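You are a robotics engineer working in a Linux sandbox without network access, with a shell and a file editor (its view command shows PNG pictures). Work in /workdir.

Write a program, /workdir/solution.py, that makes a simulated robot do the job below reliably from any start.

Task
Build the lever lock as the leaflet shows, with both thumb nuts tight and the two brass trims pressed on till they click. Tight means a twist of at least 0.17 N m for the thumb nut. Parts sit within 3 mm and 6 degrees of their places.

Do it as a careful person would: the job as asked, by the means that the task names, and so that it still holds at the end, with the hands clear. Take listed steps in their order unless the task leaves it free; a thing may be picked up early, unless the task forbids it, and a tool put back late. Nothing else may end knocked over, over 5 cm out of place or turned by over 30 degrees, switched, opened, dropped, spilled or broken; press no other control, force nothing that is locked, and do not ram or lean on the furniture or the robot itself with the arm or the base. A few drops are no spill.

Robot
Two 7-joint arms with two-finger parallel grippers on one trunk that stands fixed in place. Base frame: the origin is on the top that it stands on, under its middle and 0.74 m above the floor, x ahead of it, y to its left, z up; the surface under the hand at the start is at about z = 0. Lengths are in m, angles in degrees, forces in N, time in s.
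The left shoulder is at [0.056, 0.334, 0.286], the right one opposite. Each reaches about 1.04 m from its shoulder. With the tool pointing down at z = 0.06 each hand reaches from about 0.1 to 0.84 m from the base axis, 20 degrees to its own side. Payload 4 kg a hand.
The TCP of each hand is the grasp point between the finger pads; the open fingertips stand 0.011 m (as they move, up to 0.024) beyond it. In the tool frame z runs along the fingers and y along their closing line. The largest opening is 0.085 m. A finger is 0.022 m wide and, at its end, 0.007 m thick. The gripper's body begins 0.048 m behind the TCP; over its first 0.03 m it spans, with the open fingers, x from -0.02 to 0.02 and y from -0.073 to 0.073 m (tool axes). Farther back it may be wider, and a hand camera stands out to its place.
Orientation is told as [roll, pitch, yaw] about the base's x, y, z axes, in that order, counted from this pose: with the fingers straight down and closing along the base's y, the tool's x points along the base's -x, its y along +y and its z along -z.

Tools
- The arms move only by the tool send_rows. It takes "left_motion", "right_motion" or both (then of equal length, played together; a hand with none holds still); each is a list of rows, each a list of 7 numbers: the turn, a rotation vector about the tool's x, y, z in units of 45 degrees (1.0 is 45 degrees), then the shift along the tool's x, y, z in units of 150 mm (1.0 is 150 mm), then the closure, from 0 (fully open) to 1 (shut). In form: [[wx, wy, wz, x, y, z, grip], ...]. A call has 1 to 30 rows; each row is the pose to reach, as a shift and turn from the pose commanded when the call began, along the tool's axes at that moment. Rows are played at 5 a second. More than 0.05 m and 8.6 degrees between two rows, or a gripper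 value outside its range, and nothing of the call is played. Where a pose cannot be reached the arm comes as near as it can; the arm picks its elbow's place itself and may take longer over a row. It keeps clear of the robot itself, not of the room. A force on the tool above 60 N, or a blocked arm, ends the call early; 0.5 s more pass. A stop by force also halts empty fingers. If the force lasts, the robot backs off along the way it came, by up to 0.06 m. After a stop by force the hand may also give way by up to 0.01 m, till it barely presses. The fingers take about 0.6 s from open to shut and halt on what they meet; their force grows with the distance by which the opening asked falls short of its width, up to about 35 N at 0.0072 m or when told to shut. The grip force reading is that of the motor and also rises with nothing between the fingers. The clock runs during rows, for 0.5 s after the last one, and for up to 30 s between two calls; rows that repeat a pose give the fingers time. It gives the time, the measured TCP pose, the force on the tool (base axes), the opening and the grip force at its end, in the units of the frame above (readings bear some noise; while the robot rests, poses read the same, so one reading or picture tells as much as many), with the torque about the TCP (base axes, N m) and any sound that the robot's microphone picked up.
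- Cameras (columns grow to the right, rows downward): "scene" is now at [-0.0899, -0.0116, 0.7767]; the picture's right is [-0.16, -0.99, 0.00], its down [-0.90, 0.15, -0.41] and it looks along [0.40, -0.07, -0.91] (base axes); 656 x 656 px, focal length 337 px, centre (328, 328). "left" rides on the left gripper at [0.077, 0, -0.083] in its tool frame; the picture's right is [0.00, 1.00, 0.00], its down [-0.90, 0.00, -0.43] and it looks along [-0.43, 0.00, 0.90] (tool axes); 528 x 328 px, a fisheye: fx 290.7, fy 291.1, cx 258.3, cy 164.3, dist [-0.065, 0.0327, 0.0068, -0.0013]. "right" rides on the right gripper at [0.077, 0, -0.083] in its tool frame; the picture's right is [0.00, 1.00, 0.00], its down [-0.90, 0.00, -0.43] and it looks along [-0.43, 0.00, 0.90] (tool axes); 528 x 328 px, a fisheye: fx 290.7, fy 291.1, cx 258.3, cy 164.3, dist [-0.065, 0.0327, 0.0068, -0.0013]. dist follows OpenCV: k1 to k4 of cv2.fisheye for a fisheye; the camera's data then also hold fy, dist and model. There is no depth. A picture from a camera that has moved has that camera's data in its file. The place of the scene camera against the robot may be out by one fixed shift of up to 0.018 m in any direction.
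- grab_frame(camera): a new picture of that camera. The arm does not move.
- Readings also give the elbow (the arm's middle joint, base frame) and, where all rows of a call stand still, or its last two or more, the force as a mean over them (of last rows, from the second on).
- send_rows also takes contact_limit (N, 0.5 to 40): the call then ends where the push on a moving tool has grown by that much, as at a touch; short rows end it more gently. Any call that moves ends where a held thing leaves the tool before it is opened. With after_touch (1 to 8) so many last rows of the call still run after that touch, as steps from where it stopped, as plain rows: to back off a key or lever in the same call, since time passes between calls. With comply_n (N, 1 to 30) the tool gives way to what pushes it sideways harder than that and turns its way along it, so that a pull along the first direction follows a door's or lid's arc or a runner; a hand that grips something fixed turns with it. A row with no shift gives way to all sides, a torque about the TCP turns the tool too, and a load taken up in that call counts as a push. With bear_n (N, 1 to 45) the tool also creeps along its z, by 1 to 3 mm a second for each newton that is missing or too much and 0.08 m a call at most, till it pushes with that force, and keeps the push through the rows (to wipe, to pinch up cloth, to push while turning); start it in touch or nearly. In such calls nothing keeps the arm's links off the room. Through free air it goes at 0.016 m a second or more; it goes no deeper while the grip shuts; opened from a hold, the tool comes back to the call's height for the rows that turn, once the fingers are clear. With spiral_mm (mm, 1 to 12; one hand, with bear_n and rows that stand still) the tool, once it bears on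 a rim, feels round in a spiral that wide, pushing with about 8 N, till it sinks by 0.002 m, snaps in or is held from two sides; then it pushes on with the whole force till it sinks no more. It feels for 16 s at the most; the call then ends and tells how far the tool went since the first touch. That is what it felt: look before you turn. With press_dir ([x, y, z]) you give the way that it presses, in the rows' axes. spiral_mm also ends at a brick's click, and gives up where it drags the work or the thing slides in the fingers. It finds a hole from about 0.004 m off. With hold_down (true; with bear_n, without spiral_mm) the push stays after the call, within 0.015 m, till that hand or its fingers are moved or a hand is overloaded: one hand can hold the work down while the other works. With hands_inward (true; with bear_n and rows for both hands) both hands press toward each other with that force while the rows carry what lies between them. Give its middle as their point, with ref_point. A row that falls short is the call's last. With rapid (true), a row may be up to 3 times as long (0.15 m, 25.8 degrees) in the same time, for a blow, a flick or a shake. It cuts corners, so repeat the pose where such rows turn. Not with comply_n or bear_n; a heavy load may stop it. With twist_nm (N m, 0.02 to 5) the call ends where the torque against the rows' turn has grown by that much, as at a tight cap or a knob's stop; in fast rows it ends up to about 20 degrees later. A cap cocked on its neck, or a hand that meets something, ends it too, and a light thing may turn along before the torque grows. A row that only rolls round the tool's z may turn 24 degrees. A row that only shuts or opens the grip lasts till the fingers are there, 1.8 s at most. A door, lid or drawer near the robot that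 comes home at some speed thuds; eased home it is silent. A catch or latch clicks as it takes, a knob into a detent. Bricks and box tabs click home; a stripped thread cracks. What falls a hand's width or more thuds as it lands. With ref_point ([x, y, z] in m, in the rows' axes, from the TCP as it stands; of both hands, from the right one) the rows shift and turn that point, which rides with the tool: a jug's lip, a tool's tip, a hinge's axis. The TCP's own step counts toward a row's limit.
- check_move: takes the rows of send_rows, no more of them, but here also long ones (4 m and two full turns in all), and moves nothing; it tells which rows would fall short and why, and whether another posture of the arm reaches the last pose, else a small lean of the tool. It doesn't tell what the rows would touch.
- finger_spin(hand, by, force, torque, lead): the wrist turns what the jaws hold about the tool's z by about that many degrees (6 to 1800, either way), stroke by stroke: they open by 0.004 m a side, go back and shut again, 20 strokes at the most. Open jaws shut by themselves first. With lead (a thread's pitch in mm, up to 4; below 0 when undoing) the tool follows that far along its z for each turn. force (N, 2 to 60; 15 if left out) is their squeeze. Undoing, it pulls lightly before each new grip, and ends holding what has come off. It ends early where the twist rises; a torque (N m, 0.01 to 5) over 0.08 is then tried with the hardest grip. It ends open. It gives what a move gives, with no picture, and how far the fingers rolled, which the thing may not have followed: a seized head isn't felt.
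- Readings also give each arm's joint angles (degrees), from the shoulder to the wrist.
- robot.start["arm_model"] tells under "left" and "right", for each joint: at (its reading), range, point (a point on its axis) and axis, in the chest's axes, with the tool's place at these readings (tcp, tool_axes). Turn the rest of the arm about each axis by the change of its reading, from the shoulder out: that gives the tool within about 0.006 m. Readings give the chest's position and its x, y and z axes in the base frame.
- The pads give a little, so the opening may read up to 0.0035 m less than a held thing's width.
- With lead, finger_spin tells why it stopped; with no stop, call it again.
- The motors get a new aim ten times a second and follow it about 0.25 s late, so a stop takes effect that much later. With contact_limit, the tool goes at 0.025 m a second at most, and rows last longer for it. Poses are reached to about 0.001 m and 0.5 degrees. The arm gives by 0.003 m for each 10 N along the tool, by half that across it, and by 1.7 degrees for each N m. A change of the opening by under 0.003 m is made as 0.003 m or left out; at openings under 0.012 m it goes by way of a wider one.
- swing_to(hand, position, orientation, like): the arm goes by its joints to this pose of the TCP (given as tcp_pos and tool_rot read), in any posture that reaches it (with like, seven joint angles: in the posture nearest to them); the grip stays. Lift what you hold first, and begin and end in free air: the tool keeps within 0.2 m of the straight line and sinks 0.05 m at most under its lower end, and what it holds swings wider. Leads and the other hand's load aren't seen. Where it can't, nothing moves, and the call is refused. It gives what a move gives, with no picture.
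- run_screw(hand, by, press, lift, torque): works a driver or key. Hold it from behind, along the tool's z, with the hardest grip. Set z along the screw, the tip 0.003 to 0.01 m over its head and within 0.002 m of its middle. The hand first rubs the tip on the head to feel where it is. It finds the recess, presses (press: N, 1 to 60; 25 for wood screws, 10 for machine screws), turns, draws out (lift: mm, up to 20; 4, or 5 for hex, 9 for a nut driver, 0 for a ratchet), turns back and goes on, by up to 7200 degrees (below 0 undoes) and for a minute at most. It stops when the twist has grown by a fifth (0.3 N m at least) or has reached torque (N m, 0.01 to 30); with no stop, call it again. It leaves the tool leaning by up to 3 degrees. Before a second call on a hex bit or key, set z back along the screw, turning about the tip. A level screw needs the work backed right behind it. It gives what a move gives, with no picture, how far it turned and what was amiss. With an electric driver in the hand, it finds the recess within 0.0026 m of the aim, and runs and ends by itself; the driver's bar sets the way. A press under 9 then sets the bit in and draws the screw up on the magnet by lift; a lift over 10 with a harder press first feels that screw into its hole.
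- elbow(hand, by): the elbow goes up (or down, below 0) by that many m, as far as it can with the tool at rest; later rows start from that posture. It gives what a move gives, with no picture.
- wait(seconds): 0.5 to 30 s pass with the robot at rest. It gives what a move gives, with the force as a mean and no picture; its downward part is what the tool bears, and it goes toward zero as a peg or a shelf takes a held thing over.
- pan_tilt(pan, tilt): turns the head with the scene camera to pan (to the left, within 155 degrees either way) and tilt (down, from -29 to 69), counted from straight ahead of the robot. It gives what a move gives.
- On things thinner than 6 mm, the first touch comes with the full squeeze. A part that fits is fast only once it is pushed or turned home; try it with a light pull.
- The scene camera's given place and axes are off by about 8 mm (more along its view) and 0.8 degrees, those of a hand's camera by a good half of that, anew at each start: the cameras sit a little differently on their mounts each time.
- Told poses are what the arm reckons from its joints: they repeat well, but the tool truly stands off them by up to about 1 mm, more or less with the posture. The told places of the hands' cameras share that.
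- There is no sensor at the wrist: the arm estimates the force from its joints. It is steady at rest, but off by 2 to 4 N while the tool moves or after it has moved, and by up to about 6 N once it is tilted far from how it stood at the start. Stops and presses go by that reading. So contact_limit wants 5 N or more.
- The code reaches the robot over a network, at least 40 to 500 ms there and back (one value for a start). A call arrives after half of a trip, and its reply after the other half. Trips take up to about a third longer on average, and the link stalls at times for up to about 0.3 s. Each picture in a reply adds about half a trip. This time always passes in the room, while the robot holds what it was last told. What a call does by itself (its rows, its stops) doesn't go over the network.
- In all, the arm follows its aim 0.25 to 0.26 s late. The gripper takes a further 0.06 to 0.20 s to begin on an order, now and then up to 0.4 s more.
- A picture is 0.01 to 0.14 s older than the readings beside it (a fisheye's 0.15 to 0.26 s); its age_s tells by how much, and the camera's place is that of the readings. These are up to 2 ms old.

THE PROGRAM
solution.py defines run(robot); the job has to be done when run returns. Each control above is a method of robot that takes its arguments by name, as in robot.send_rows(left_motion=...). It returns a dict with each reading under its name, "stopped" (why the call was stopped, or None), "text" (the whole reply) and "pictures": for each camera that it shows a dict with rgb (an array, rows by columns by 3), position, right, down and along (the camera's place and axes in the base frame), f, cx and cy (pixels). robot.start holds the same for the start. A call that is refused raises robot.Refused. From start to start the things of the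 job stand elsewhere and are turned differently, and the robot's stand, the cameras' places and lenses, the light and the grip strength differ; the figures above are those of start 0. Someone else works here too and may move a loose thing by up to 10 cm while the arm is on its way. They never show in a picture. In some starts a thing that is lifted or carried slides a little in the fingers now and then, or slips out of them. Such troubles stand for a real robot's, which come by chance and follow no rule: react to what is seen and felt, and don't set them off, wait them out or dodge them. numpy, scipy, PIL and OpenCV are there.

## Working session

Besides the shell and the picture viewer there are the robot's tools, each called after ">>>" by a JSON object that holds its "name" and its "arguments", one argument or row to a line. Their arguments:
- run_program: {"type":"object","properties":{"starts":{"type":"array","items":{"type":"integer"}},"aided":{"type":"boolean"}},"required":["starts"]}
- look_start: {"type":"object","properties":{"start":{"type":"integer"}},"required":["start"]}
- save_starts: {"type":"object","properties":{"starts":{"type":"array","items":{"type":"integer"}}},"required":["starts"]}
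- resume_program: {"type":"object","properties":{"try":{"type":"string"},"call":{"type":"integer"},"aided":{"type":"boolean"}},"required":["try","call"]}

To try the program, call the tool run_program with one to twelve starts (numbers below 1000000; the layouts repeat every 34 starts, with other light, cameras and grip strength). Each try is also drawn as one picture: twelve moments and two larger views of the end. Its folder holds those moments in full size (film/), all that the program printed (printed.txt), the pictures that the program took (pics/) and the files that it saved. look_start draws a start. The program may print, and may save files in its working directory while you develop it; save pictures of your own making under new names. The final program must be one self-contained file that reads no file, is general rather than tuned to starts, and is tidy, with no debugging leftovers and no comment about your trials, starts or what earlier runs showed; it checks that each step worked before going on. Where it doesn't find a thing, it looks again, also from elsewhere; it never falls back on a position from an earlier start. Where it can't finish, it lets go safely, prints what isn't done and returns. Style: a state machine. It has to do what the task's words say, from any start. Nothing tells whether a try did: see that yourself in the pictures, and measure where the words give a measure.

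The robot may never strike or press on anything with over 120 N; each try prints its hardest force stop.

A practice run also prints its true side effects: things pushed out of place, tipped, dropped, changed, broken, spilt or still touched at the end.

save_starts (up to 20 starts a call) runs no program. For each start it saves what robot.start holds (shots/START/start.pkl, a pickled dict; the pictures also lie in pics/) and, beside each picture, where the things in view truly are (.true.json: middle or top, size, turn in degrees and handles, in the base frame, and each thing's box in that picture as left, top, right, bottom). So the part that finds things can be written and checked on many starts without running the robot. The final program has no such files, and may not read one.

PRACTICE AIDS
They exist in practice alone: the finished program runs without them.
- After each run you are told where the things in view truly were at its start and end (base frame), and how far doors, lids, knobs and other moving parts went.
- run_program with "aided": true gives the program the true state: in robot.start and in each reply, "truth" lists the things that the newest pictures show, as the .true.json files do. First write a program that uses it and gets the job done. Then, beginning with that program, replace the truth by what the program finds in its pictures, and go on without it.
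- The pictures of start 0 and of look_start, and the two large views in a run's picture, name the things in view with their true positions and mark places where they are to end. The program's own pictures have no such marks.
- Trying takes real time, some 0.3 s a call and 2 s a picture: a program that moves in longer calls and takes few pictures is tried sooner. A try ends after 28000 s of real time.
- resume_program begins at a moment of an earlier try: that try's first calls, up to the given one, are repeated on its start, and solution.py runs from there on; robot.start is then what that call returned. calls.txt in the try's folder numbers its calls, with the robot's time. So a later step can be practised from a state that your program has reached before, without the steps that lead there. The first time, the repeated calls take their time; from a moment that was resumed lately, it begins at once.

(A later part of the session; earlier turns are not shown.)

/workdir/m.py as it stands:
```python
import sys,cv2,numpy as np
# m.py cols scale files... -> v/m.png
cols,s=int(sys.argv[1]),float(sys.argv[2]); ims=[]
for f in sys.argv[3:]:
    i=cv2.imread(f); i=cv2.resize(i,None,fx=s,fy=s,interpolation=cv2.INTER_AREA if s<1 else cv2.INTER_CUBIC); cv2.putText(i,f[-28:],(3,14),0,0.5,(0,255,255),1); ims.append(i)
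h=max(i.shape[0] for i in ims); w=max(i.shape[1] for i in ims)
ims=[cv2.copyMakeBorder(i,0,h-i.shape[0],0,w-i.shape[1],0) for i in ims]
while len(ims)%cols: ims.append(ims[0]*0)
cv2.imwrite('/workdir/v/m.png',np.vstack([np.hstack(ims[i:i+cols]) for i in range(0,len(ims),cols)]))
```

```bash
cd /workdir && cat src/25_parts.py
```

```text
# ----------------------------------------------------------------------------------------------
# The kit's parts, each in axes of its own with z up as it sits in the lock
# ----------------------------------------------------------------------------------------------

UPRIGHT, OVER = [np.eye(4)], [turn(x=180)]
ON_SIDE, ON_END = [turn(x=90), turn(x=-90)], [turn(y=90), turn(y=-90)]

# A point that the pads must cover, how far past it they may reach, their closing direction (None for along z)
# and the part's width there.
Grip = collections.namedtuple("Grip", "point depth yaw width cost", defaults=[0.0])


class Kind:
    """A kind of part.

    `twins` are the turns that leave the part looking the same. `rests` are its attitudes on the bench, the usual
    one first; after a fall it may lie on any of its `sides`, and may then be taken by the `rescue` grips too.
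    `drop` is how far over its seat it is let go, where the fingers cannot follow it down; if it meets something
    more than `slack` above that, it has not gone in. It comes down from at least `entry` above, and on a slant
    from `berth` along the case's x, to pass what stands close by its seat. A picture has to bear it out by
    `proof` for it to count as seated."""

    def __init__(self, name, colour, shape, grips=(), rescue=(), turns=1, flip=None,
                 rests=UPRIGHT, sides=OVER + ON_SIDE + ON_END, drop=0.0, slack=1.5, entry=4.0, berth=0.0, proof=1.15):
        self.name, self.colour, self.shape, self.grips, self.rescue = name, colour, shape, grips, rescue
        self.turns, self.drop, self.slack, self.entry, self.berth, self.proof = turns, drop, slack, entry, berth, proof
        self.middle = (shape.points.min(0) + shape.points.max(0)) / 2
        self.radius = float(length(shape.points - self.middle).max())
        self.twins = [turn(z=360 / turns * k) for k in range(turns)]
        if flip:
            self.twins += [self.turned(*flip) @ twin for twin in self.twins]
        self.rests, self.sides = [self.resting(attitude) for attitude in rests], []
        for side in (*rests, *sides):
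            if all((old @ twin)[2, :3] @ side[2, :3] < 0.9 for old in self.sides for twin in self.twins):
                self.sides.append(side)

    def turned(self, x=0.0, y=0.0, z=0.0):
        """The turn by this rotation vector round the part's middle."""
        return shift(*self.middle) @ turn(x, y, z) @ shift(*-self.middle)

    def resting(self, attitude):
        """The pose in this attitude with the middle over the origin and the lowest point at z = 0."""
        x, y, _ = apply(attitude, self.middle)
        return shift(-x, -y, -apply(attitude, self.shape.points)[:, 2].min()) @ attitude

    def tilt(self, pose):
        """How far the part in this pose leans from upright."""
        return min(tilt_of(pose @ twin) for twin in self.twins)


def lever(name, notch, gate):
    outline = np.r_[[(-50.9, 12.9), (-50.9, -12.9), (-25, -12.9), (-19, notch), (-9, notch), (-3.5, -12.9), (0, -12.9)],
                    arc(0, 0, 12, -70, 70), [(0, 12.9)]]
    window = [(-40, -4.3), (-32, -4.3), (-32, gate - 2), (-25, gate - 2), (-25, -4.3), (-17, -4.3),
              (-17, 4.3), (-25, 4.3), (-25, gate + 2), (-32, gate + 2), (-32, 4.3), (-40, 4.3)]
    shape = Shape(prism(outline, 0, LEVER), disc(0, 0, 3.95, 0, LEVER, hole=True), prism(window, 0, LEVER, hole=True))
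    edges = (-48, 90, 26, 1), (-36, 90, 26, 0.5), (-26, 90, 26, 0.3), (-1, 90, 26, 1), (-19.5, 0, 63, 2)
    rescue = [*(Grip((x, 0, z), 7, *edge) for x, *edge in edges for z in (0, LEVER)),
              *(Grip((x, y, 2), 8, None, LEVER, 1) for x, y in ((-46, 0), (7, 0), (-30, 8), (-30, -8), (-8, 8), (-8, -6)))]
    return Kind(f"{name} lever", name, shape, [Grip((-36, 0, LEVER), 7, 90, 26)], rescue,
                sides=OVER + ON_SIDE, drop=2.5, slack=1.2)


LEVER = 4.0
ROUND = 24
LEVERS = [lever("red", -11.2, 1.4), lever("blue", -8.1, -2.05), lever("yellow", -10.1, 0.4),
          lever("green", -11.8, 2.25), lever("purple", -8.8, -0.75)]
SPRING = Kind(
    "spring", "coil", Shape(disc(0, 0, 6.4, -16, 16), pose=shift(z=6.4) @ turn(y=90)),
    [Grip((x, 0, 6.4), 5.6, 90, 12.8, abs(x) / 8) for x in (0, 2, -2, 10, -10)] + [Grip((0, 0, 6.4), 5.4, 0, 32, 3)],
    turns=2, sides=ON_END, drop=3, slack=2.5, berth=-5, proof=0.75)
LATCH = Kind(
    "latch bolt", "brass",
    Shape(prism([(-63.4, 9.9), (-51.1, -9.9), (-30.4, -9.9), (-30.4, 9.9)], 0, 17.9),
          block(-30.4, 53.9, -3.9, 3.9, 0, 15.8), block(53.9, 61.9, -17.7, 9.8, 0, 15.8)),
    [Grip((x, 0, 15.8), 13.8, 90, 8, abs(x + 4) / 20) for x in (-6, 8, 22)] + [Grip((-40, 0, 17.9), 15, 90, 19.8, 4)],
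    [Grip((x, 0, 8), 7, yaw, width, abs(x + 4) / 20) for x in (-16, -4, 12, 28, 40) for yaw, width in ((90, 8), (None, 15.8))],
    sides=OVER + ON_SIDE, slack=2.6)
SNIB = Kind(
    "snib", "orange",
    Shape(block(-16.8, -2.7, -8.9, 8.9, 0, 20), block(-2.7, 2.7, -5, 5, 0, 20), block(2.7, 11.1, -10.8, 10.8, 0, 20)),
    [Grip((-2.85, 0, 20), 16, 0, 28), Grip((6, 0, 20), 16, 90, 21.6, 3)],
    [Grip((-2.85, 0, 10), 7, 0, 28), Grip((6, 0, 10), 7, 90, 21.6), Grip((-11, 0, 10), 5, 90, 17.8, 1),
     Grip((-2.85, 0, 10), 7, None, 20)], flip=(180, 0, 0), slack=6, proof=0.95)
# The follower's hub has eight flats; taken across its corners it would roll between the pads.
FOLLOWER = Kind(
    "follower", "black",
    Shape(disc(0, 0, 10.9, 0, 22), block(-4.5, 4.5, -4.5, 4.5, 0, 22, hole=True),
          prism(apply(turn(z=114), np.c_[rectangle(10.3, 31, -3.45, 3.45), np.zeros(4)])[:, :2], 6.4, 16.2)),
    [Grip((0, 0, 22), 16, yaw, 21.8) for yaw in (45, 0)],
    [*(Grip((0, 0, 11), 7, yaw, 21.8) for yaw in (45, 0)), Grip((0, 0, 11), 7, None, 22, 1),
     *(Grip((0, 0, z), 4, yaw, 21.8, 1) for z in (1.5, 20.5) for yaw in (92, 114, 136))], proof=0.95)
DEAD_BOLT = Kind(
    "dead bolt", "steel",
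    Shape(block(-87, -54, -13.9, 13.9, 0, 17.6), block(-54, 12.2, -12, 12, 0, 3.8), disc(0, 0, 3.85, 0, 3.8, hole=True),
          block(-37.9, -33.2, -2.8, 2.8, 3.8, 24.8)),
    [Grip((x, 0, 17.6), 14.6, 90, 28, cost) for x, cost in ((-56, 0), (-70, 1), (-85, 2))]
    + [Grip((-35.5, 0, 24.8), 12, yaw, 5, 4) for yaw in (0, 90)],
    [Grip((x, 0, 9), 7, yaw, width) for x in (-62, -78) for yaw, width in ((90, 28), (None, 17.6))],
    sides=OVER + ON_SIDE, slack=6, proof=0.95)
SLEEVE = Kind(
    "sleeve", "white", Shape(*ring(0, 0, 3.5, 7.15, 0, 24.7)),
    [Grip((0, 0, 24.7), 16.7, 90, 14.3), Grip((0, 0, 16), 5, 90, 14.3, 1.5)], [Grip((0, 0, 12.3), 5, None, 24.7, 2)],
    turns=ROUND, flip=(180, 0, 0), rests=UPRIGHT + ON_END[:1], drop=10, slack=4, proof=0.85)
BARREL = Kind(
    "key barrel", "brass",
    Shape(prism(np.r_[arc(0, 0, 8.9, -75.4, 255.4), arc(0, 0, 4, 235.8, -55.8)], 0, 22)),
    [Grip((0, 0, 22), 16, yaw, 17.8, abs(yaw) / 40) for yaw in (0, 20, -20, 40, -40)],
    [*(Grip((0, 0, 14), 6, yaw, 17.8) for yaw in range(0, 180, 20)), Grip((0, 0, 11), 6, None, 22, 2)],
    flip=(0, 180, 0), proof=0.95)
HANDLE = block(-36, 5.2, 5.2, 19, PLATE, 16.5)
COVER = Kind(
    "clear plate", None,
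    Shape(block(-79.4, 79.4, -59.4, 59.4, 0, PLATE), block(-76.4, 76.4, -56.4, 56.4, PLATE - 0.01, PLATE, hole=True),
          HANDLE, *ring(*SPINDLE, 17.4, 19.7, PLATE, 4.5),
          prism(arc(-22, -38.1, 14.5, radius_y=19.55), PLATE, 4.5),
          prism(arc(-22, -38.1, 12.55, radius_y=17.6), PLATE, 4.5, hole=True),
          disc(*SPINDLE, 6.85, PLATE - 0.01, PLATE, hole=True),
          *(disc(x, y, 3.46, PLATE - 0.01, PLATE, hole=True) for x, y in STUDS), spacing=2, opaque=Shape(HANDLE)),
    [Grip((-6, 12.1, 16.5), 11.5, 90, 13.8), Grip((-15.4, 12.1, 16.5), 11.5, 0, 41.2, 2)],
    sides=(), slack=3.5, entry=STUD_TOP - RIM)
NUT = Kind(
    "thumb nut", "brass", Shape(disc(0, 0, 7, 0, 3), disc(0, 0, 11.6, 3, 13), disc(0, 0, 3.2, 0, 13, hole=True)),
    [Grip((0, 0, 13), 10.5, 90, 23.4)], [Grip((0, 0, 8), 6, 90, 23.4), Grip((0, 0, 6.5), 6, None, 13, 1)],
    turns=ROUND, slack=9)
ROUND_TRIM = Kind(
    "round trim", "brass", Shape(*ring(0, 0, 6.8, 16.4, 0, 7.7)),
    [Grip((0, 0, 7.7), 6.7, 90, 33)], [Grip((0, 0, 3.8), 5, 90, 33), Grip((10, 0, 3.8), 6, None, 7.7, 1)],
    turns=ROUND, sides=ON_SIDE, slack=5.5)
OVAL_TRIM = Kind(
    "oval trim", "brass",
    Shape(prism(arc(0, -4.05, 12, radius_y=17), 0, 7.7), prism(keyhole(4.45, 2.8, 13.9), 0, 7.7, hole=True)),
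    [Grip((0, -4.05, 7.7), 6.7, 0, 24), Grip((0, -4.05, 7.7), 6.7, 90, 34, 3)],
    [Grip((0, -4.05, 3.8), 5, yaw, width, 1) for yaw, width in ((0, 24), (90, 34), (None, 7.7))], sides=ON_END, slack=5.5)
KEY = Kind(
    "key", None,
    Shape(prism(arc(0, 59.1, 15.8, radius_y=12.7), -2.4, 2.4), prism(arc(0, 61.7, 8, radius_y=5.7), -2.4, 2.4, hole=True),
          rod(3.4, 0, 46.6), prism([(-3.4, 4.6), (-3.4, 18.6), (-12.3, 18.6), (-12.3, 14.5), (-10.3, 14), (-10.3, 12),
                                    (-13.3, 11.5), (-13.3, 9), (-11.5, 8.5), (-11.5, 4.6)], -1.6, 1.6),
          pose=turn(z=90) @ turn(x=90)),
    [Grip((0, 0, 54), 6, 0, 4.8), *(Grip((x, 0, 59.1), 5, 90, 31.6, 3 + abs(x) / 2) for x in (0, 2.4, -2.4))],
    [Grip((x, 0, z), 5.6, 90, 6.8, (34 - z) / 10) for x in (3.4, -3.4) for z in (31, 34)]
    + [Grip((x, 0, 11), 3.8, 90, 16.7, 2) for x in (1.6, -1.6)],
    rests=ON_END, sides=(), slack=4)
KNOB_SPINDLE = Shape(block(-3.5, 3.5, -3.5, 3.5, 0, 34.6), spacing=0.6)
KNOB_HEAD = Shape(lathe(0, 0, [(10, 34.6), (10, 37.5), (6.3, 39), (6.3, 46.8), (13.5, 49.8), (17.2, 53.8), (18.1, 58.8),
                               (17, 63.8), (14, 66.8), (9, 68)]))
KNOB = Kind(
    "knob", "white", Shape(*KNOB_SPINDLE.solids, *KNOB_HEAD.solids),
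    [Grip((0, 0, 58.8), 8.8, yaw, 36, abs(yaw - 45) / 60) for yaw in range(0, 90, 15)] + [Grip((0, 0, 22), 5, 90, 7, 2)],
    turns=4, rests=[np.eye(4), turn(y=76), turn(y=180)], sides=(), slack=4, proof=0.85)

TRIMS = [OVAL_TRIM, ROUND_TRIM]
FELT = [NUT, KEY]
# Turned over in this way, a lever differs only by its notch and gate, and the follower by its square hole.
TURNED_OVER = {**{kind: kind.turned(x=180) for kind in LEVERS}, FOLLOWER: shift(z=22) @ turn(z=2 * 114) @ turn(x=180)}
PITCH = 1.0
TIGHT = 0.2
KNOB_PLAY = 13

BOARD = 8.0
LEVER_BOARD = Kind(
    "lever board", None,
    Shape(block(-137, 137, -50, 50, 0, BOARD),
          *(block(x - 28, x + 28, y - 8, y + 8, BOARD, 16) for x, y in ((-94, -28), (0, -28), (94, -28), (-94, 28), (0, 28))),
          *(disc(x, y, 1.8, BOARD, 14) for x in (82, 106) for y in (20, 36)), spacing=4))
KEY_BOARD = Kind(
    "key board", None,
    Shape(block(-30, 91, -83, 28, 0, BOARD), block(-14, 14, -17.5, 14.5, BOARD, 33),
          block(47, 75, -14, 14, BOARD, 33), block(57, 65, -4, 4, BOARD, 33, hole=True),
          disc(0, -61, 2.8, BOARD, 18), disc(61, -61, 2.8, BOARD, 18), spacing=2.5))
BOARDS = [LEVER_BOARD, KEY_BOARD]
KEY_STAND = shift(0, 1, BOARD)


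# ----------------------------------------------------------------------------------------------
# The leaflet: the parts in their order, with their places in the case's axes
# ----------------------------------------------------------------------------------------------

LID = RIM + PLATE
STEPS = [
    (SPRING, planar(50.3, 35, FLOOR)),
    (LATCH, planar(-32, 35, FLOOR)),
    (SNIB, planar(78, -32, FLOOR)),
    (FOLLOWER, planar(*SPINDLE, FLOOR)),
    (DEAD_BOLT, planar(*PIVOT, FLOOR)),
    *((kind, planar(*PIVOT, FLOOR + 3.8 + LEVER * layer)) for layer, kind in enumerate(LEVERS)),
    *((SLEEVE, planar(*stud, FLOOR)) for stud in STUDS),
    (BARREL, planar(*KEYHOLE, FLOOR)),
    (COVER, planar(0, 0, RIM)),
    *((NUT, planar(*stud, LID)) for stud in STUDS),
    (OVAL_TRIM, planar(*KEYHOLE, LID)),
    (ROUND_TRIM, planar(*SPINDLE, LID)),
    (KEY, planar(*KEYHOLE, FLOOR)),
    (KNOB, planar(*SPINDLE, FLOOR + 3)),
]
```

```bash
cd /workdir && cat src/40_finding.py
```

```text
# ----------------------------------------------------------------------------------------------
# Finding things in pictures
# ----------------------------------------------------------------------------------------------

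def case_guesses(picture):
    """Poses at which the picture may show the case, the likeliest first."""
    tiles = np.array(list(itertools.product(range(-100, 900, 130), range(-900, 950, 130), [0])), float)
    tiles = tiles[picture.inside(picture.project(tiles), 10)]
    found = [match(picture, CASE_OUTLINE, [planar(*tile, yaw) for yaw in range(0, 180, 6)], 75)[0] for tile in tiles]
    guesses = []
    for _, pose in sorted(found, key=lambda item: -item[0])[:5]:
        for flip in (0, 180):
            near = match(picture, CASE, [pose @ turn(z=flip + yaw) for yaw in (-3, 0, 3)], 12)[0][1]
            near = fit([picture], CASE, near, [10, 10, 3, 0, 0, 10])
            guesses.append((agreement(picture, CASE, near) + 0.15 * paper_behind(picture, near), near))
    return sorted(guesses, key=lambda item: -item[0])


def paper_behind(picture, case):
    """How bright the picture is where the leaflet stands behind a case in this pose, from 0 to 1."""
    x, z = np.meshgrid(np.linspace(-180, 180, 19), np.linspace(10, 150, 8))
    pixels = picture.project(apply(case, np.dstack([x, LEAFLET_FOOT + z * np.tan(LEAFLET_SLOPE), z])))
    return float(np.median(picture.sample(pixels).min(2))) / 255


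def locate(picture, shape, poses, radius, tint=None, others=(), step=10.0, tries=3):
    """The likeliest few poses of a thing that lies within `radius` of one of these, which are `step` degrees apart."""
    found = []
    for score, pose in match(picture, shape, poses, radius, tint)[:tries]:
        if score < 0.45 and len(poses) > 1 and tint is not None:
            break
        middle = apply(pose, shape.points.mean(0))
        about = [planar(*middle, yaw) @ shift(*-middle) @ pose for yaw in np.array([-0.4, -0.2, 0, 0.2, 0.4]) * step]
        pose = match(picture, shape, about, 6, tint)[0][1] if step else pose
        found.append(fit([picture], shape, pose, [2, 2, 0, 0, 0, 3], shift(*middle), others))
    return found


def large_things(picture, shape):
    """Poses at which a large flat thing may lie anywhere in the picture."""
    rough = match(picture.levelled(2.5), shape, [planar(*picture.eye[:2], 0, yaw) for yaw in range(0, 360, 5)], 330)
    return [locate(picture, shape, [pose @ turn(z=flip) for flip in (0, 180)], 20, step=8, tries=1)[0] for _, pose in rough[:2]]


def patches(picture, colour, taken=0):
    """Points on the bench where the picture shows patches of this colour outside the `taken` pixels, the clearest first."""
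    thinnest = np.ones([int({"coil": 3, "steel": 7}.get(colour, 4) / picture.grain) + 1] * 2)
    smooth = cv2.GaussianBlur(cv2.morphologyEx(picture.tint(colour) * (1 - taken), cv2.MORPH_OPEN, thinnest), (0, 0), 3 / picture.grain)
    rows, columns = np.nonzero((smooth == cv2.dilate(smooth, np.ones((5, 5)))) & (smooth > 0.25))
    order = np.argsort(-smooth[rows, columns])
    points = picture.on_plane(np.c_[columns, rows][order].astype(float), 12)
    return spaced(points[length(points - picture.eye) < 480], 18)


def lying_keys(picture, heights):
    """Points at which the picture may show the key lying flat at one of these heights, the likeliest first."""
    poses = [planar(*picture.eye[:2], z, yaw) @ rest for z in heights for rest in KEY.rests for yaw in range(0, 360, 8)]
    return spaced([apply(pose, KEY.middle) for _, pose in match(picture.levelled(1.5), KEY.shape, poses, 200)], 25)


def meet(pictures, kind, pose, radius):
    """Slides the part over each picture and puts it where the lines of sight meet; gives a score and that pose."""
    middle, scores, points = apply(pose, kind.shape.points.mean(0)), [], []
    for picture in pictures:
        score, moved = (match(picture, kind.shape, [pose], radius, picture.tint(kind.colour)) or [(0, pose)])[0]
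        scores.append(score)
        points.append(middle + (moved - pose)[:3, 3])
    rays = unit(np.array(points) - [picture.eye for picture in pictures])
    across = 1.002 * np.eye(3) - rays[:, None] * rays[..., None]
    point = np.linalg.solve(across.sum(0), np.einsum("nij,nj->i", across, points))
    miss = length(np.einsum("nij,nj->ni", across, point - points)).max()
    return np.mean(scores) - 0.04 * max(0, miss - 1), shift(*(point - middle)) @ pose


def attitudes(pictures, kind, point, radius, count):
    """The likeliest poses of a part that lies anyhow near the point: each on one of its sides, and tilted to fit best."""
    sides = [planar(*point, yaw) @ side @ shift(*-kind.middle) for side in kind.sides
             for yaw in np.arange(0, 360 / (kind.turns if abs(side[2, 2]) > 0.9 else 1), np.clip(400 / kind.radius, 8, 20))]
    begun = []
    for _, pose in sorted((meet(pictures, kind, pose, radius) for pose in sides), key=lambda item: -item[0]):
        if len(begun) < count and all(apart(pose @ twin, old)[1] > 35 for old in begun for twin in kind.twins):
            begun.append(pose)
            best = meet(pictures, kind, pose, 5)
            for angle, axis in itertools.product((22, 14, 8), np.eye(3)):
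                tilted = (best[1] @ kind.turned(*axis * way) for way in (angle, -angle))
                best = max(best, *(meet(pictures, kind, pose, 4) for pose in tilted), key=lambda item: item[0])
            yield pose, best[1]


def settled(kind, pose, relief):
    """The pose near this one in which the part lies lowest on the relief."""
    middle = apply(pose, kind.middle)
    tilts = Rotation.from_rotvec(grid(np.arange(-12, 13), np.arange(-12, 13), 0), degrees=True)
    points = (apply(pose, kind.shape.points[::2]) - middle) @ tilts.as_matrix().transpose(0, 2, 1)
    sinks = relief.headroom(points * (0.93, 0.93, 1) + middle)
    best = np.argmax(sinks - 0.3 * tilts.magnitude())
    return shift(*middle - sinks[best] * UP) @ turn(*tilts[best].as_rotvec(degrees=True)) @ shift(*-middle) @ pose


def likeness(picture, kind, pose, others=()):
    """How well the picture bears out a part in this pose, by its edges and its colour: 0 to 1."""
    shown = picture.shows(apply(pose, kind.shape.points[::4]), others).mean()
    edges = agreement(picture, kind.shape, pose, others)
    if kind in BOARDS:
        top = np.dstack(np.meshgrid(*np.linspace(kind.shape.low, kind.shape.high, 12)[1:-1, :2].T, BOARD))
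        red, _, blue = np.moveaxis(picture.sample(picture.project(apply(pose, top))), 2, 0)
        edges *= np.interp(np.mean(red > 1.25 * blue), (0.2, 0.5), (0.5, 1.05))
    if shown < 0.3 or kind.colour is None:
        return (1.5 if kind is KEY else 1.3) * edges * min(1.0, 0.2 + shown)
    body, tint = picture.silhouette(kind.shape, pose), picture.tint(kind.colour)
    rim = int(2 * picture.focal[0] / length(pose[:3, 3] - picture.eye)) + 1
    around = cv2.dilate(body, None, iterations=2 * rim) > cv2.dilate(body, None, iterations=rim // 2)
    colour = tint[body > 0].mean() - (0.5 if kind is FOLLOWER else 1) * tint[around].mean()
    return float(colour if kind is SPRING else (edges + colour) / 2) * min(1.0, 0.2 + shown)


def mottling(picture, pose):
    """How unevenly the top of a nut in this pose is lit; 0 if that face is not in sight."""
    points = np.concatenate([np.c_[arc(0, 0, radius), np.full(36, 13)] for radius in np.linspace(5, 9.2, 7)])
    points = points[picture.shows(apply(pose, points), [(NUT.shape, pose)])]
    if len(points) < 100:
        return 0.0
    light = np.log(picture.sample(picture.project(apply(pose, points))).mean(1) + 20)
    x, y, _ = points.T
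    terms = np.c_[np.ones(len(x)), x, y, x * x - y * y, x * y]
    return np.std(light - terms @ np.linalg.lstsq(terms, light, rcond=None)[0])


def evidence(pictures, kind, pose, others):
    """How well the pictures bear out a part in this pose. Either way up a nut has much the same outline, but its top is plain."""
    worth = np.mean([likeness(picture, kind, pose, others) for picture in pictures])
    if kind is NUT and len(pictures) > 1 and tilt_of(pose) < 45:
        worth -= np.interp(max(mottling(picture, pose) for picture in pictures), (0.012, 0.035), (0, 0.25))
    return worth


def either_side_up(pictures, kind, pose, others):
    """Of a part in this pose and the same turned over, the pose whose few telltale edges the pictures bear out."""
    over = TURNED_OVER[kind]
    marked = cdist(kind.shape.points, apply(over, kind.shape.points)).min(1) > 0.75
    poses = pose, fit(pictures, kind.shape, pose @ over, [1, 1, 0.3, 1, 1, 2], shift(*apply(pose, kind.middle)), others)
    return max(poses, key=lambda pose: sum(agreement(picture, kind.shape, pose, others, marked) for picture in pictures))


def see_case(picture, guess, radius, others=(), shape=CASE):
    """The case's pose in the picture, sought within `radius` of the guess, and how well it fits."""
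    if radius:
        yaws = np.arange(-(radius // 6), radius // 6 + 1) * 2
        guess = match(picture, CASE, [guess @ turn(z=yaw) for yaw in yaws], radius)[0][1]
    for spread in ([5, 5, 3, 0.5, 0.5, 3], [2, 2, 1, 0.3, 0.3, 1]):
        guess = fit([picture], shape, guess, spread, others=others)
    return guess, agreement(picture, shape, guess, others)


def see_slot(picture, pose):
    """The pose of the standing barrel, turned so that its slot lies where the picture shows the gap in its top."""
    turns = [pose @ turn(z=yaw) for yaw in range(0, 360, 3)]
    gap = grid((-1.5, 0, 1.5), (-5.5, -6.5, -7.5), BARREL.shape.high[2])
    colours = picture.sample(picture.project(np.array([apply(turned, gap) for turned in turns])))
    return fit([picture], BARREL.shape, turns[np.argmax(length(colours - np.median(colours, 0)).sum(1))], [2, 2, 0, 0, 0, 3])


def see_spindle(pictures, held):
    """How far the held knob is turned from this pose, by the tip of its square spindle in these pictures.

    The spindle mirrors its surroundings: its faces, the edge between them and the ground have other colours in each."""
    first, pose = pictures[0], pictures[0].tool @ held
    if not first.shows(apply(pose, [(0, 0, 0), (0, 0, 3)]), [(KNOB_HEAD, pose)]).all():
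        return 0.0
    near, head = (cv2.dilate(first.silhouette(shape, pose), None, iterations=margin)
                  for shape, margin in ((KNOB_SPINDLE, 3), (KNOB_HEAD, 2)))
    pixels, axis = np.argwhere(near > head)[:, ::-1], 10 * pose[:3, 2]
    light = np.hstack([(picture.image[near > head] / picture.image[near > head].mean()) ** 1.6 for picture in pictures])

    def misfit(values):
        yaw, across, down, swell, sharpness = values
        tip = apply(pose @ turn(z=yaw), KNOB_SPINDLE.solids[0][0][0])
        tip = np.roll(tip, 1 - np.argmin(length(tip - first.eye)), 0)[:3]
        corners = first.project(np.r_[tip[:1] + axis, tip, tip[:0:-1] + axis]) + (across, down)
        normals = unit(corners[1:] - corners[[0, 1, 2, 3, 2]])[:, ::-1] * (-1, 1)
        beyond = np.tanh(np.exp(sharpness) * (pixels @ normals.T - np.sum(corners[1:] * normals, 1) - swell * (np.arange(5) < 4)))
        body = np.prod((1 - beyond[:, :4]) / 2, 1, keepdims=True)
        terms = np.c_[(1 - body) * np.c_[np.ones(len(pixels)), pixels - corners[2]], body * beyond[:, 4:] ** np.arange(3)]
        return np.r_[(light - terms @ np.linalg.lstsq(terms, light, rcond=None)[0]).ravel(), 0.15 * values[3:]]

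    fits = (least_squares(misfit, [yaw, 0, 0, 0, 0], x_scale=[5, 1, 1, 1, 1], loss="soft_l1", f_scale=0.04, max_nfev=25)
            for yaw in (-30, -8, 8, 30))
    return wrap(min(fits, key=lambda result: result.cost).x[0], 90)


def see_held(picture, kind, held, trust):
    """The pose, in the tool's axes, of a part that was last known to be held in the given one.

    A pose to which it may have slid must fit better by `trust`. The key shows too little of itself to tell."""
    grip, before = picture.tool @ shift(z=tip_depth(picture.opening) - 5), picture.tool @ held
    guesses = [before] if kind is KEY else [before, *slides(picture, kind.shape, before, grip)]
    fits = [fit([picture], kind.shape, guess, [1, 0.4, 0.7, 0.5, 1, 2], grip) for guess in guesses]
    worths = [likeness(picture, kind, pose) + trust * (rank == 0) for rank, pose in enumerate(fits)]
    note("held", np.array(worths))
    pose = fits[np.argmax(worths)]
    if kind is KNOB:
        pose = pose @ turn(z=yaw_of(inverse(pose) @ before))
    return inverse(picture.tool) @ pose


class Part:
    """A part as it was last seen, from where, and how sure that sighting is.

    One that has `strayed` need not rest in its usual way; `views` are the close pictures taken of it where it lies."""

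    def __init__(self, kind, pose, worth=1.0, eye=None, strayed=False):
        self.kind, self.pose, self.worth, self.strayed, self.views = kind, pose, worth, strayed, []
        self.eye = self.middle + 200 * UP if eye is None else eye

    @property
    def distance(self):
        return length(self.eye - self.middle)

    def seated(self, height):
        """The pose on the same line of sight in which the part rests at this height."""
        ray = self.eye - self.middle
        return shift(*ray * (height - apply(self.pose, self.kind.shape.points)[:, 2].min()) / ray[2]) @ self.pose

    @property
    def middle(self):
        return apply(self.pose, self.kind.middle)

    @property
    def points(self):
        return apply(self.pose, self.kind.shape.points[::3])

    def covers(self, picture, point):
        """Whether the picture shows this part where it would show the point."""
        return Delaunay(picture.project(self.points)).find_simplex(picture.project(point)) >= 0

    def overlaps(self, other):
        gap = length(self.middle - other.middle)
        if self.strayed or other.strayed:
            return self.kind is other.kind and gap < self.kind.radius
        if gap > self.kind.radius + other.kind.radius or (self.kind in BOARDS) != (other.kind in BOARDS):
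            return False
        return any(np.mean(Delaunay(a.points[:, :2]).find_simplex(b.points[:, :2]) >= 0) > 0.2
                   for a, b in ((self, other), (other, self)))


class Bench:
    """What is known of the bench: the case with the parts fitted so far, the boards and the loose parts.

    A part of the kind that has `strayed` is sought in any attitude, and in the case too if it is `maybe_inside`."""

    SURE, DOUBTFUL = 0.55, 0.3

    def __init__(self, case, room):
        self.case, self.room = case, room
        self.fitted, self.loose, self.refuted = [], [], []
        self.strayed, self.maybe_inside = None, False

    @property
    def wanted(self):
        return BOARDS + [kind for kind, _ in STEPS[len(self.fitted):]]

    def of_kind(self, *kinds):
        return [part for part in self.loose if part.kind in kinds]

    def missing(self):
        """The kinds of which not all parts have been seen for sure."""
        sure = [part.kind for part in self.loose if part.worth > self.SURE]
< truncated lines 270-273 >
...ith their poses."""
        return [(CASE, self.case), *((kind.shape, pose) for kind, pose in self.fitted_in_place())]

    def fitted_in_place(self):
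        return [(kind, self.case @ place) for kind, place in self.fitted]

    def assembly(self):
        return Assembly([(CASE, np.eye(4)), *((kind.shape, place) for kind, place in self.fitted)])

    def spots(self):
        """A grid of points over the part of the bench where parts may lie."""
        spots = apply(self.case, grid(range(-480, 401, 30), range(-330, 391, 30), 8))
        return spots[(self.room.workplace(spots) > 10) & (self.room.robot(spots) > 10)]

    def things(self, without=None):
        """The lock and the loose parts, as shapes with their poses."""
        return self.lock() + [(part.kind.shape, part.pose) for part in self.loose if part is not without]

    def ours(self, points):
        """Which points lie on this kit's share of the bench."""
        x, y, _ = np.moveaxis(apply(self.room.back, points), -1, 0)
        return (x > -500) & (x < 410) & (y > -365) & (self.room.workplace(points) > 0) & (self.room.robot(points) > 0)

    def in_case(self, points, margin=0):
        return np.all(np.abs(apply(inverse(self.case), points)[..., :2]) - margin < (85, 73), -1)

    def in_the_way(self, kind, place):
        """The loose part, if any, that one of this kind would meet as it comes down into its place."""
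        points = apply(self.case @ place, kind.shape.points)
        near = [part for part in self.loose if part.kind not in (kind, *BOARDS) and self.in_case(part.points, 15).any()]
        return next((part for part in near if Relief(part.middle, [(part.kind.shape, part.pose)]).headroom(points, 3) < 0), None)

    def support(self, kind, eye, point):
        """The heights at which a part seen from the eye in line with the point may rest, the likeliest first."""
        for board in self.of_kind(*BOARDS):
            top, shape = 2 * BOARD if board.kind is LEVER_BOARD and kind in LEVERS else BOARD, board.kind.shape
            share = (top + kind.middle[2] - point[2]) / (eye[2] - point[2])
            local = apply(inverse(board.pose), point + (eye - point) * share)
            inside = min(*(local - shape.low)[:2], *(shape.high - local)[:2])
            if inside > -4:
                return [top] if inside > 4 else [top, 0]
        return [0]

    def share_shown(self, picture, part):
        points = part.points[::5]
        tall = [(other.kind.shape, other.pose) for other in self.of_kind(KEY, KNOB) if other is not part]
        return np.mean(picture.shows(points, [(CASE, self.case), *tall]) & self.room.in_sight(picture.eye, points, picture.balls))

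    def rate(self, picture, kind, pose):
        part = Part(kind, pose, 0.0, picture.eye)
        if self.ours(part.points).mean() > 0.6 and self.in_case(part.points).mean() < 0.3:
            clear = self.room.in_sight(picture.eye, part.points[::5], picture.balls).mean()
            part.worth = likeness(picture, kind, pose, [(CASE, self.case)]) * (1 + clear) / 2
        return part

    def track(self, picture, part):
        """The part as the picture shows it, if it has hardly moved."""
        kind = part.kind
        if kind is KEY and tilt_of(part.pose) < 20 and self.of_kind(KEY_BOARD):
            pose = self.of_kind(KEY_BOARD)[0].pose @ KEY_STAND
            return self.rate(picture, KEY, fit([picture], KEY.shape, pose, [0.5, 0.5, 0, 0, 0, 1]))
        pose = locate(picture, kind.shape, [part.pose], 6, picture.tint(kind.colour), [(CASE, self.case)], step=8 if kind.radius > 30 else 20)[0]
        return self.rate(picture, kind, pose)

    def recognise(self, picture, kind, point):
        """The part of this kind that best explains the patch at the point."""
        found = [Part(kind, np.eye(4), 0.0)]
        for height, (rank, rest) in itertools.product(self.support(kind, picture.eye, point), enumerate(kind.rests)):
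            turns = kind.turns if abs(rest[2, 2]) > 0.99 else 1
            yaws = np.arange(0, 360 / turns, 15 if kind.radius < 25 else 10) if turns < ROUND else [0]
            middle = picture.on_plane(picture.project(point), height + apply(rest, kind.middle)[2])
            poses = [planar(*middle[:2], height, yaw) @ rest for yaw in yaws]
            for pose in locate(picture, kind.shape, poses, kind.radius, picture.tint(kind.colour), [(CASE, self.case)],
                               step=12 * (turns < ROUND), tries=2):
                found.append(self.rate(picture, kind, pose))
                found[-1].worth -= 0.05 * (rank > 0)
        return max(found, key=lambda part: part.worth)

    def measure(self, picture, part):
        """The part as this close picture shows it, together with the earlier ones if it has not moved since."""
        now = self.track(picture, part)
        if part.kind.colour:
            anew = self.recognise(picture, part.kind, part.middle)
            now = anew if anew.worth > now.worth + 0.02 else now
        if part.kind is BARREL:
            now.pose = see_slot(picture, now.pose)
        now.views = [picture, *(part.views if length(now.middle - part.middle) < 6 else [])]
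        if len(now.views) > 1:
            now.pose = fit(now.views, part.kind.shape, now.pose, [2, 2, 0, 0, 0, 3], shift(*now.middle), [(CASE, self.case)])
        return now

    def confirm(self, picture, part):
        """The part, whose pose is well known, as this picture shows it."""
        pose = fit([picture], part.kind.shape, part.pose, [1.5, 1.5, 0, 0, 0, 2], shift(*part.middle), self.lock())
        return Part(part.kind, pose, likeness(picture, part.kind, pose, self.lock()))

    def work_out(self, pictures, kind, point, radius, count=6, without=None):
        """The part that best explains what the pictures show near the point, if it may lie anyhow and on anything."""
        things = self.lock() + [(part.kind.shape, part.pose) for part in self.loose
                                if part.worth > self.SURE and not part.strayed and part is not without]
        relief, found = Relief(point, things), []

        def weigh(pose, at_rest):
            for spread in [[2, 2, 0.3, 0, 0, 4]] if at_rest else [[3, 3, 3, 6, 6, 6]] * 2:
                pose = fit(pictures, kind.shape, pose, spread, shift(*apply(pose, kind.middle)), things)
            if kind is SPRING:
                pose = pose @ kind.turned(x=-np.degrees(np.arctan2(pose[2, 1], pose[2, 2])))
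            part = Part(kind, pose, 0.06 * at_rest - 0.04 * (kind.tilt(pose) > 140), pictures[-1].eye, strayed=True)
            sunk, gap = np.mean(relief.headroom(part.points[:, None]) < -2), relief.headroom(part.points, 1.5)
            part.worth += evidence(pictures, kind, pose, things)
            part.worth -= 0.8 * sunk + np.clip(0.015 * (gap - 2), 0, 0.25) + np.mean(~self.ours(part.points))
            found.append(part)

        def weigh_both(plain, tilted):
            weigh(tilted, False)
            for pose in (plain, found[-1].pose):
                weigh(meet(pictures[:1], kind, settled(kind, pose, relief), 6)[1], True)

        for poses in attitudes(pictures, kind, point, radius, count):
            weigh_both(*poses)
        if kind is KEY:
            weigh_both(*[max(found, key=lambda part: part.worth).pose @ turn(z=180)] * 2)
        return max(found, key=lambda part: part.worth)

    def identify(self, pictures, part):
        """The part as these close pictures show it: as it was thought to lie, or anyhow near there or at a lead.

        The key stands only in a hole, and then shows so little that it is taken to be there until the fingers miss it."""
        kind, pose, lock = part.kind, part.pose, self.lock()
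        if kind is KEY and tilt_of(pose) < 45:
            for hole in self.case @ dict(STEPS)[KEY], *(board.pose @ KEY_STAND for board in self.of_kind(KEY_BOARD)):
                if length((hole - pose)[:2, 3]) < 12 and not self.refutals(standing := Part(KEY, hole, strayed=True)):
                    return standing
            pose = level(pose, pose[2, 3]) @ KEY.rests[0]
        pose = fit(pictures, kind.shape, pose, [2, 2, 0, 0, 0, 4], shift(*apply(pose, kind.middle)), lock)
        found = [Part(kind, pose, evidence(pictures, kind, pose, lock), pictures[-1].eye, strayed=True)]
        for point in spaced([part.middle, *itertools.islice(self.leads(pictures[0], kind), 4)], 25):
            found.append(self.work_out(pictures, kind, point, 22, without=part))
            if max(sighting.worth for sighting in found) > (0.8 if kind is KEY else 0.65):
                break
        note("identify", np.array([sighting.worth for sighting in found]))
        best = max(found, key=lambda sighting: sighting.worth - 0.15 * self.refutals(sighting))
        if kind in TURNED_OVER:
            best.pose = either_side_up(pictures, kind, best.pose, lock)
        return best

    def sits(self, pictures, kind, place):
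        """The pose, in the case's axes, in which the pictures show the part in its place; None if they do not."""
        others, found = self.lock(), []
        for picture in pictures:
            case, _ = see_case(picture, self.case, 0, [(kind.shape, self.case @ place)], self.assembly())
            pose = fit([picture], kind.shape, case @ place, [1.5, 1.5, 0.5, 0.5, 0.5, 3], others=others)
            worth = agreement(picture, kind.shape, pose, others) + likeness(picture, kind, pose, others)
            note("sits", worth, (inverse(case @ place) @ pose)[:3, 3], rotation_vector(inverse(case @ place) @ pose))
            show(picture, [(self.assembly(), case), (kind.shape, pose)])
            found.append((worth, level(inverse(case) @ pose, place[2, 3])))
        worth, pose = max(found, key=lambda item: item[0])
        return pose if worth > kind.proof and np.all(apart(pose, place) < (2.6, 5)) else None

    def leads(self, picture, kind):
        """Points at which the picture may show a part of this kind that has strayed, the likeliest first."""
        if kind is COVER:
            points = [apply(pose, kind.middle) for pose in large_things(picture, kind.shape)]
        elif kind is KEY:
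            points = lying_keys(picture, (2, LID + 3))[:6]
        else:
            known = self.fitted_in_place() + [(part.kind, part.pose) for part in self.loose if part.worth > self.SURE]
            alike = {"brass": "yellow", "yellow": "brass"}.get(kind.colour), kind.colour
            masks = [picture.silhouette(other.shape, pose) for other, pose in known if other.colour and other.colour in alike]
            taken = cv2.dilate(np.max([0 * picture.rgb[..., 0], *masks], 0), None, iterations=3)
            points = patches(picture, kind.colour, taken)
        for point in points:
            ray = picture.on_plane(picture.project(point), np.arange(80.0, 5, -2)[:, None])
            point = ray[np.argmax(np.r_[Relief(point, self.things()).headroom(ray[:-1, None]) < 6, True])]
            if self.ours(point) and (self.maybe_inside or not self.in_case(point, 6)):
                if self.room.in_sight(picture.eye, point[None], picture.balls) and picture.shows(point[None]):
                    yield point

    def search(self, picture, kinds):
        """Adds the parts of these kinds that the picture shows in places not yet accounted for."""
        for kind in kinds:
            if kind is KEY and self.of_kind(KEY_BOARD):
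                self.add([self.track(picture, Part(KEY, KEY_STAND))])
            if kind is self.strayed:
                self.add([self.work_out([picture], kind, point, min(kind.radius, 40), 3)
                          for point in itertools.islice(self.leads(picture, kind), 5)])
            if kind.colour is None and kind is not KEY:
                self.add([self.rate(picture, kind, pose) for pose in large_things(picture, kind.shape)])
        for colour in COLOURS:
            if any(kind.colour == colour for kind in kinds):
                alike = [kind for kind in dict.fromkeys(self.wanted) if kind.colour == colour]
                points = patches(picture, colour)
                points = points[self.ours(points) & ~self.in_case(points) & picture.shows(points, [(CASE, self.case)])]
                for point in points[self.room.in_sight(picture.eye, points, picture.balls)][:12]:
                    sure = [part for part in self.loose if part.worth > self.SURE and part.kind not in BOARDS]
                    if not any(part.covers(picture, point) for part in sure):
                        self.add([self.recognise(picture, kind, point) for kind in alike])

    def add(self, sightings):
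        """Keeps the surest sightings that do not overlap, as many of each kind as are wanted."""
        for part in sightings:
            part.strayed = part.kind is self.strayed
        sightings, self.loose = self.loose + sightings, []
        for part in sorted(sightings, key=lambda part: -part.worth):
            room = self.wanted.count(part.kind) > len(self.of_kind(part.kind))
            if room and part.worth > self.DOUBTFUL + 0.25 * self.refutals(part) and not any(map(part.overlaps, self.loose)):
                self.loose.append(part)

    def refutals(self, part):
        """How often a sighting like this one has proved false."""
        return sum((old.kind, old.strayed) == (part.kind, part.strayed) and length(old.middle - part.middle) < 15
                   for old in self.refuted)

    def replace(self, part, *parts):
        self.loose = [*parts, *(other for other in self.loose if other is not part)]

    def refute(self, part):
        """Forgets a part that is not where it was thought to be."""
        self.replace(part)
        self.refuted.append(part)

    def observe(self, picture, known=None):
        """Checks the known parts that the picture shows, but for the `known` one, and looks for the missing ones."""
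        for part in sorted(self.loose, key=lambda part: part.kind not in BOARDS):
            distance = length(part.middle - picture.eye)
            steady = part is known or part.strayed
            if not steady and distance < max(part.distance, 260) and self.share_shown(picture, part) > 0.85:
                now = self.track(picture, part)
                if now.worth > min(part.worth, self.SURE) and now.distance < part.distance + 40:
                    part.pose, part.worth, part.eye = now.pose, now.worth, now.eye
                elif now.worth < self.DOUBTFUL + 0.1:
                    part.worth = min(part.worth, self.DOUBTFUL + 0.01)
        sought = []
        while kinds := [kind for kind in self.missing() if kind not in sought]:
            self.search(picture, kinds)
            sought += kinds
        for part in self.loose:
            heights = self.support(part.kind, part.eye, part.middle)
            steady = part is known or part.strayed or part.kind in BOARDS
            if not steady and all(length(part.seated(z) - part.pose).max() > 1 for z in heights):
                part.pose = part.seated(heights[0])
```

```bash
cd /workdir && python m.py 3 0.5 runs/037_start520/o009_inspect.jpg runs/037_start520/o012_inspect.jpg runs/037_start520/o016_inspect.jpg runs/037_start520/o025_inspect.jpg runs/037_start520/o028_inspect.jpg runs/037_start520/o043_inspect.jpg; cat dev/pk.py; cat runs/037_start520/printed.txt | tail -30
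```

```text
"""tools + loaders for the harness' pickles"""
exec(open('/workdir/dev/tools.py').read())
_n,_s=note,show
exec(open('/workdir/dev/r_dev.py').read())
note,show=_n,_s
_G['robot']=object()
def rundir(r): return sorted(glob.glob(f'/workdir/runs/{r}*'))[-1]
def pic(r,n):
    f=glob.glob(f'{rundir(r)}/p{n:03d}_*.pkl')[0]; p=_load(f); p.name=os.path.basename(f)[:-4]; return p
def states(r):
    """call number -> (job, state name, calls, pics)"""
    out=[]
    for f in glob.glob(f'{rundir(r)}/st/*.pkl'): out.append((float(f[:-4].split('_')[-1]),f))
    return [f for _,f in sorted(out)]
def state_at(r,t):
    return _load(min(states(r),key=lambda f:abs(float(f[:-4].split('_')[-1])-t)))
def raw(p,s=2,box=None):
    return overlay(p,[],s=s,box=box or [0,0,528,328])
snib: the right arm was stopped on its way
snib: the right arm was stopped on its way
follower: it slipped out of the left hand
The lock is built.
```

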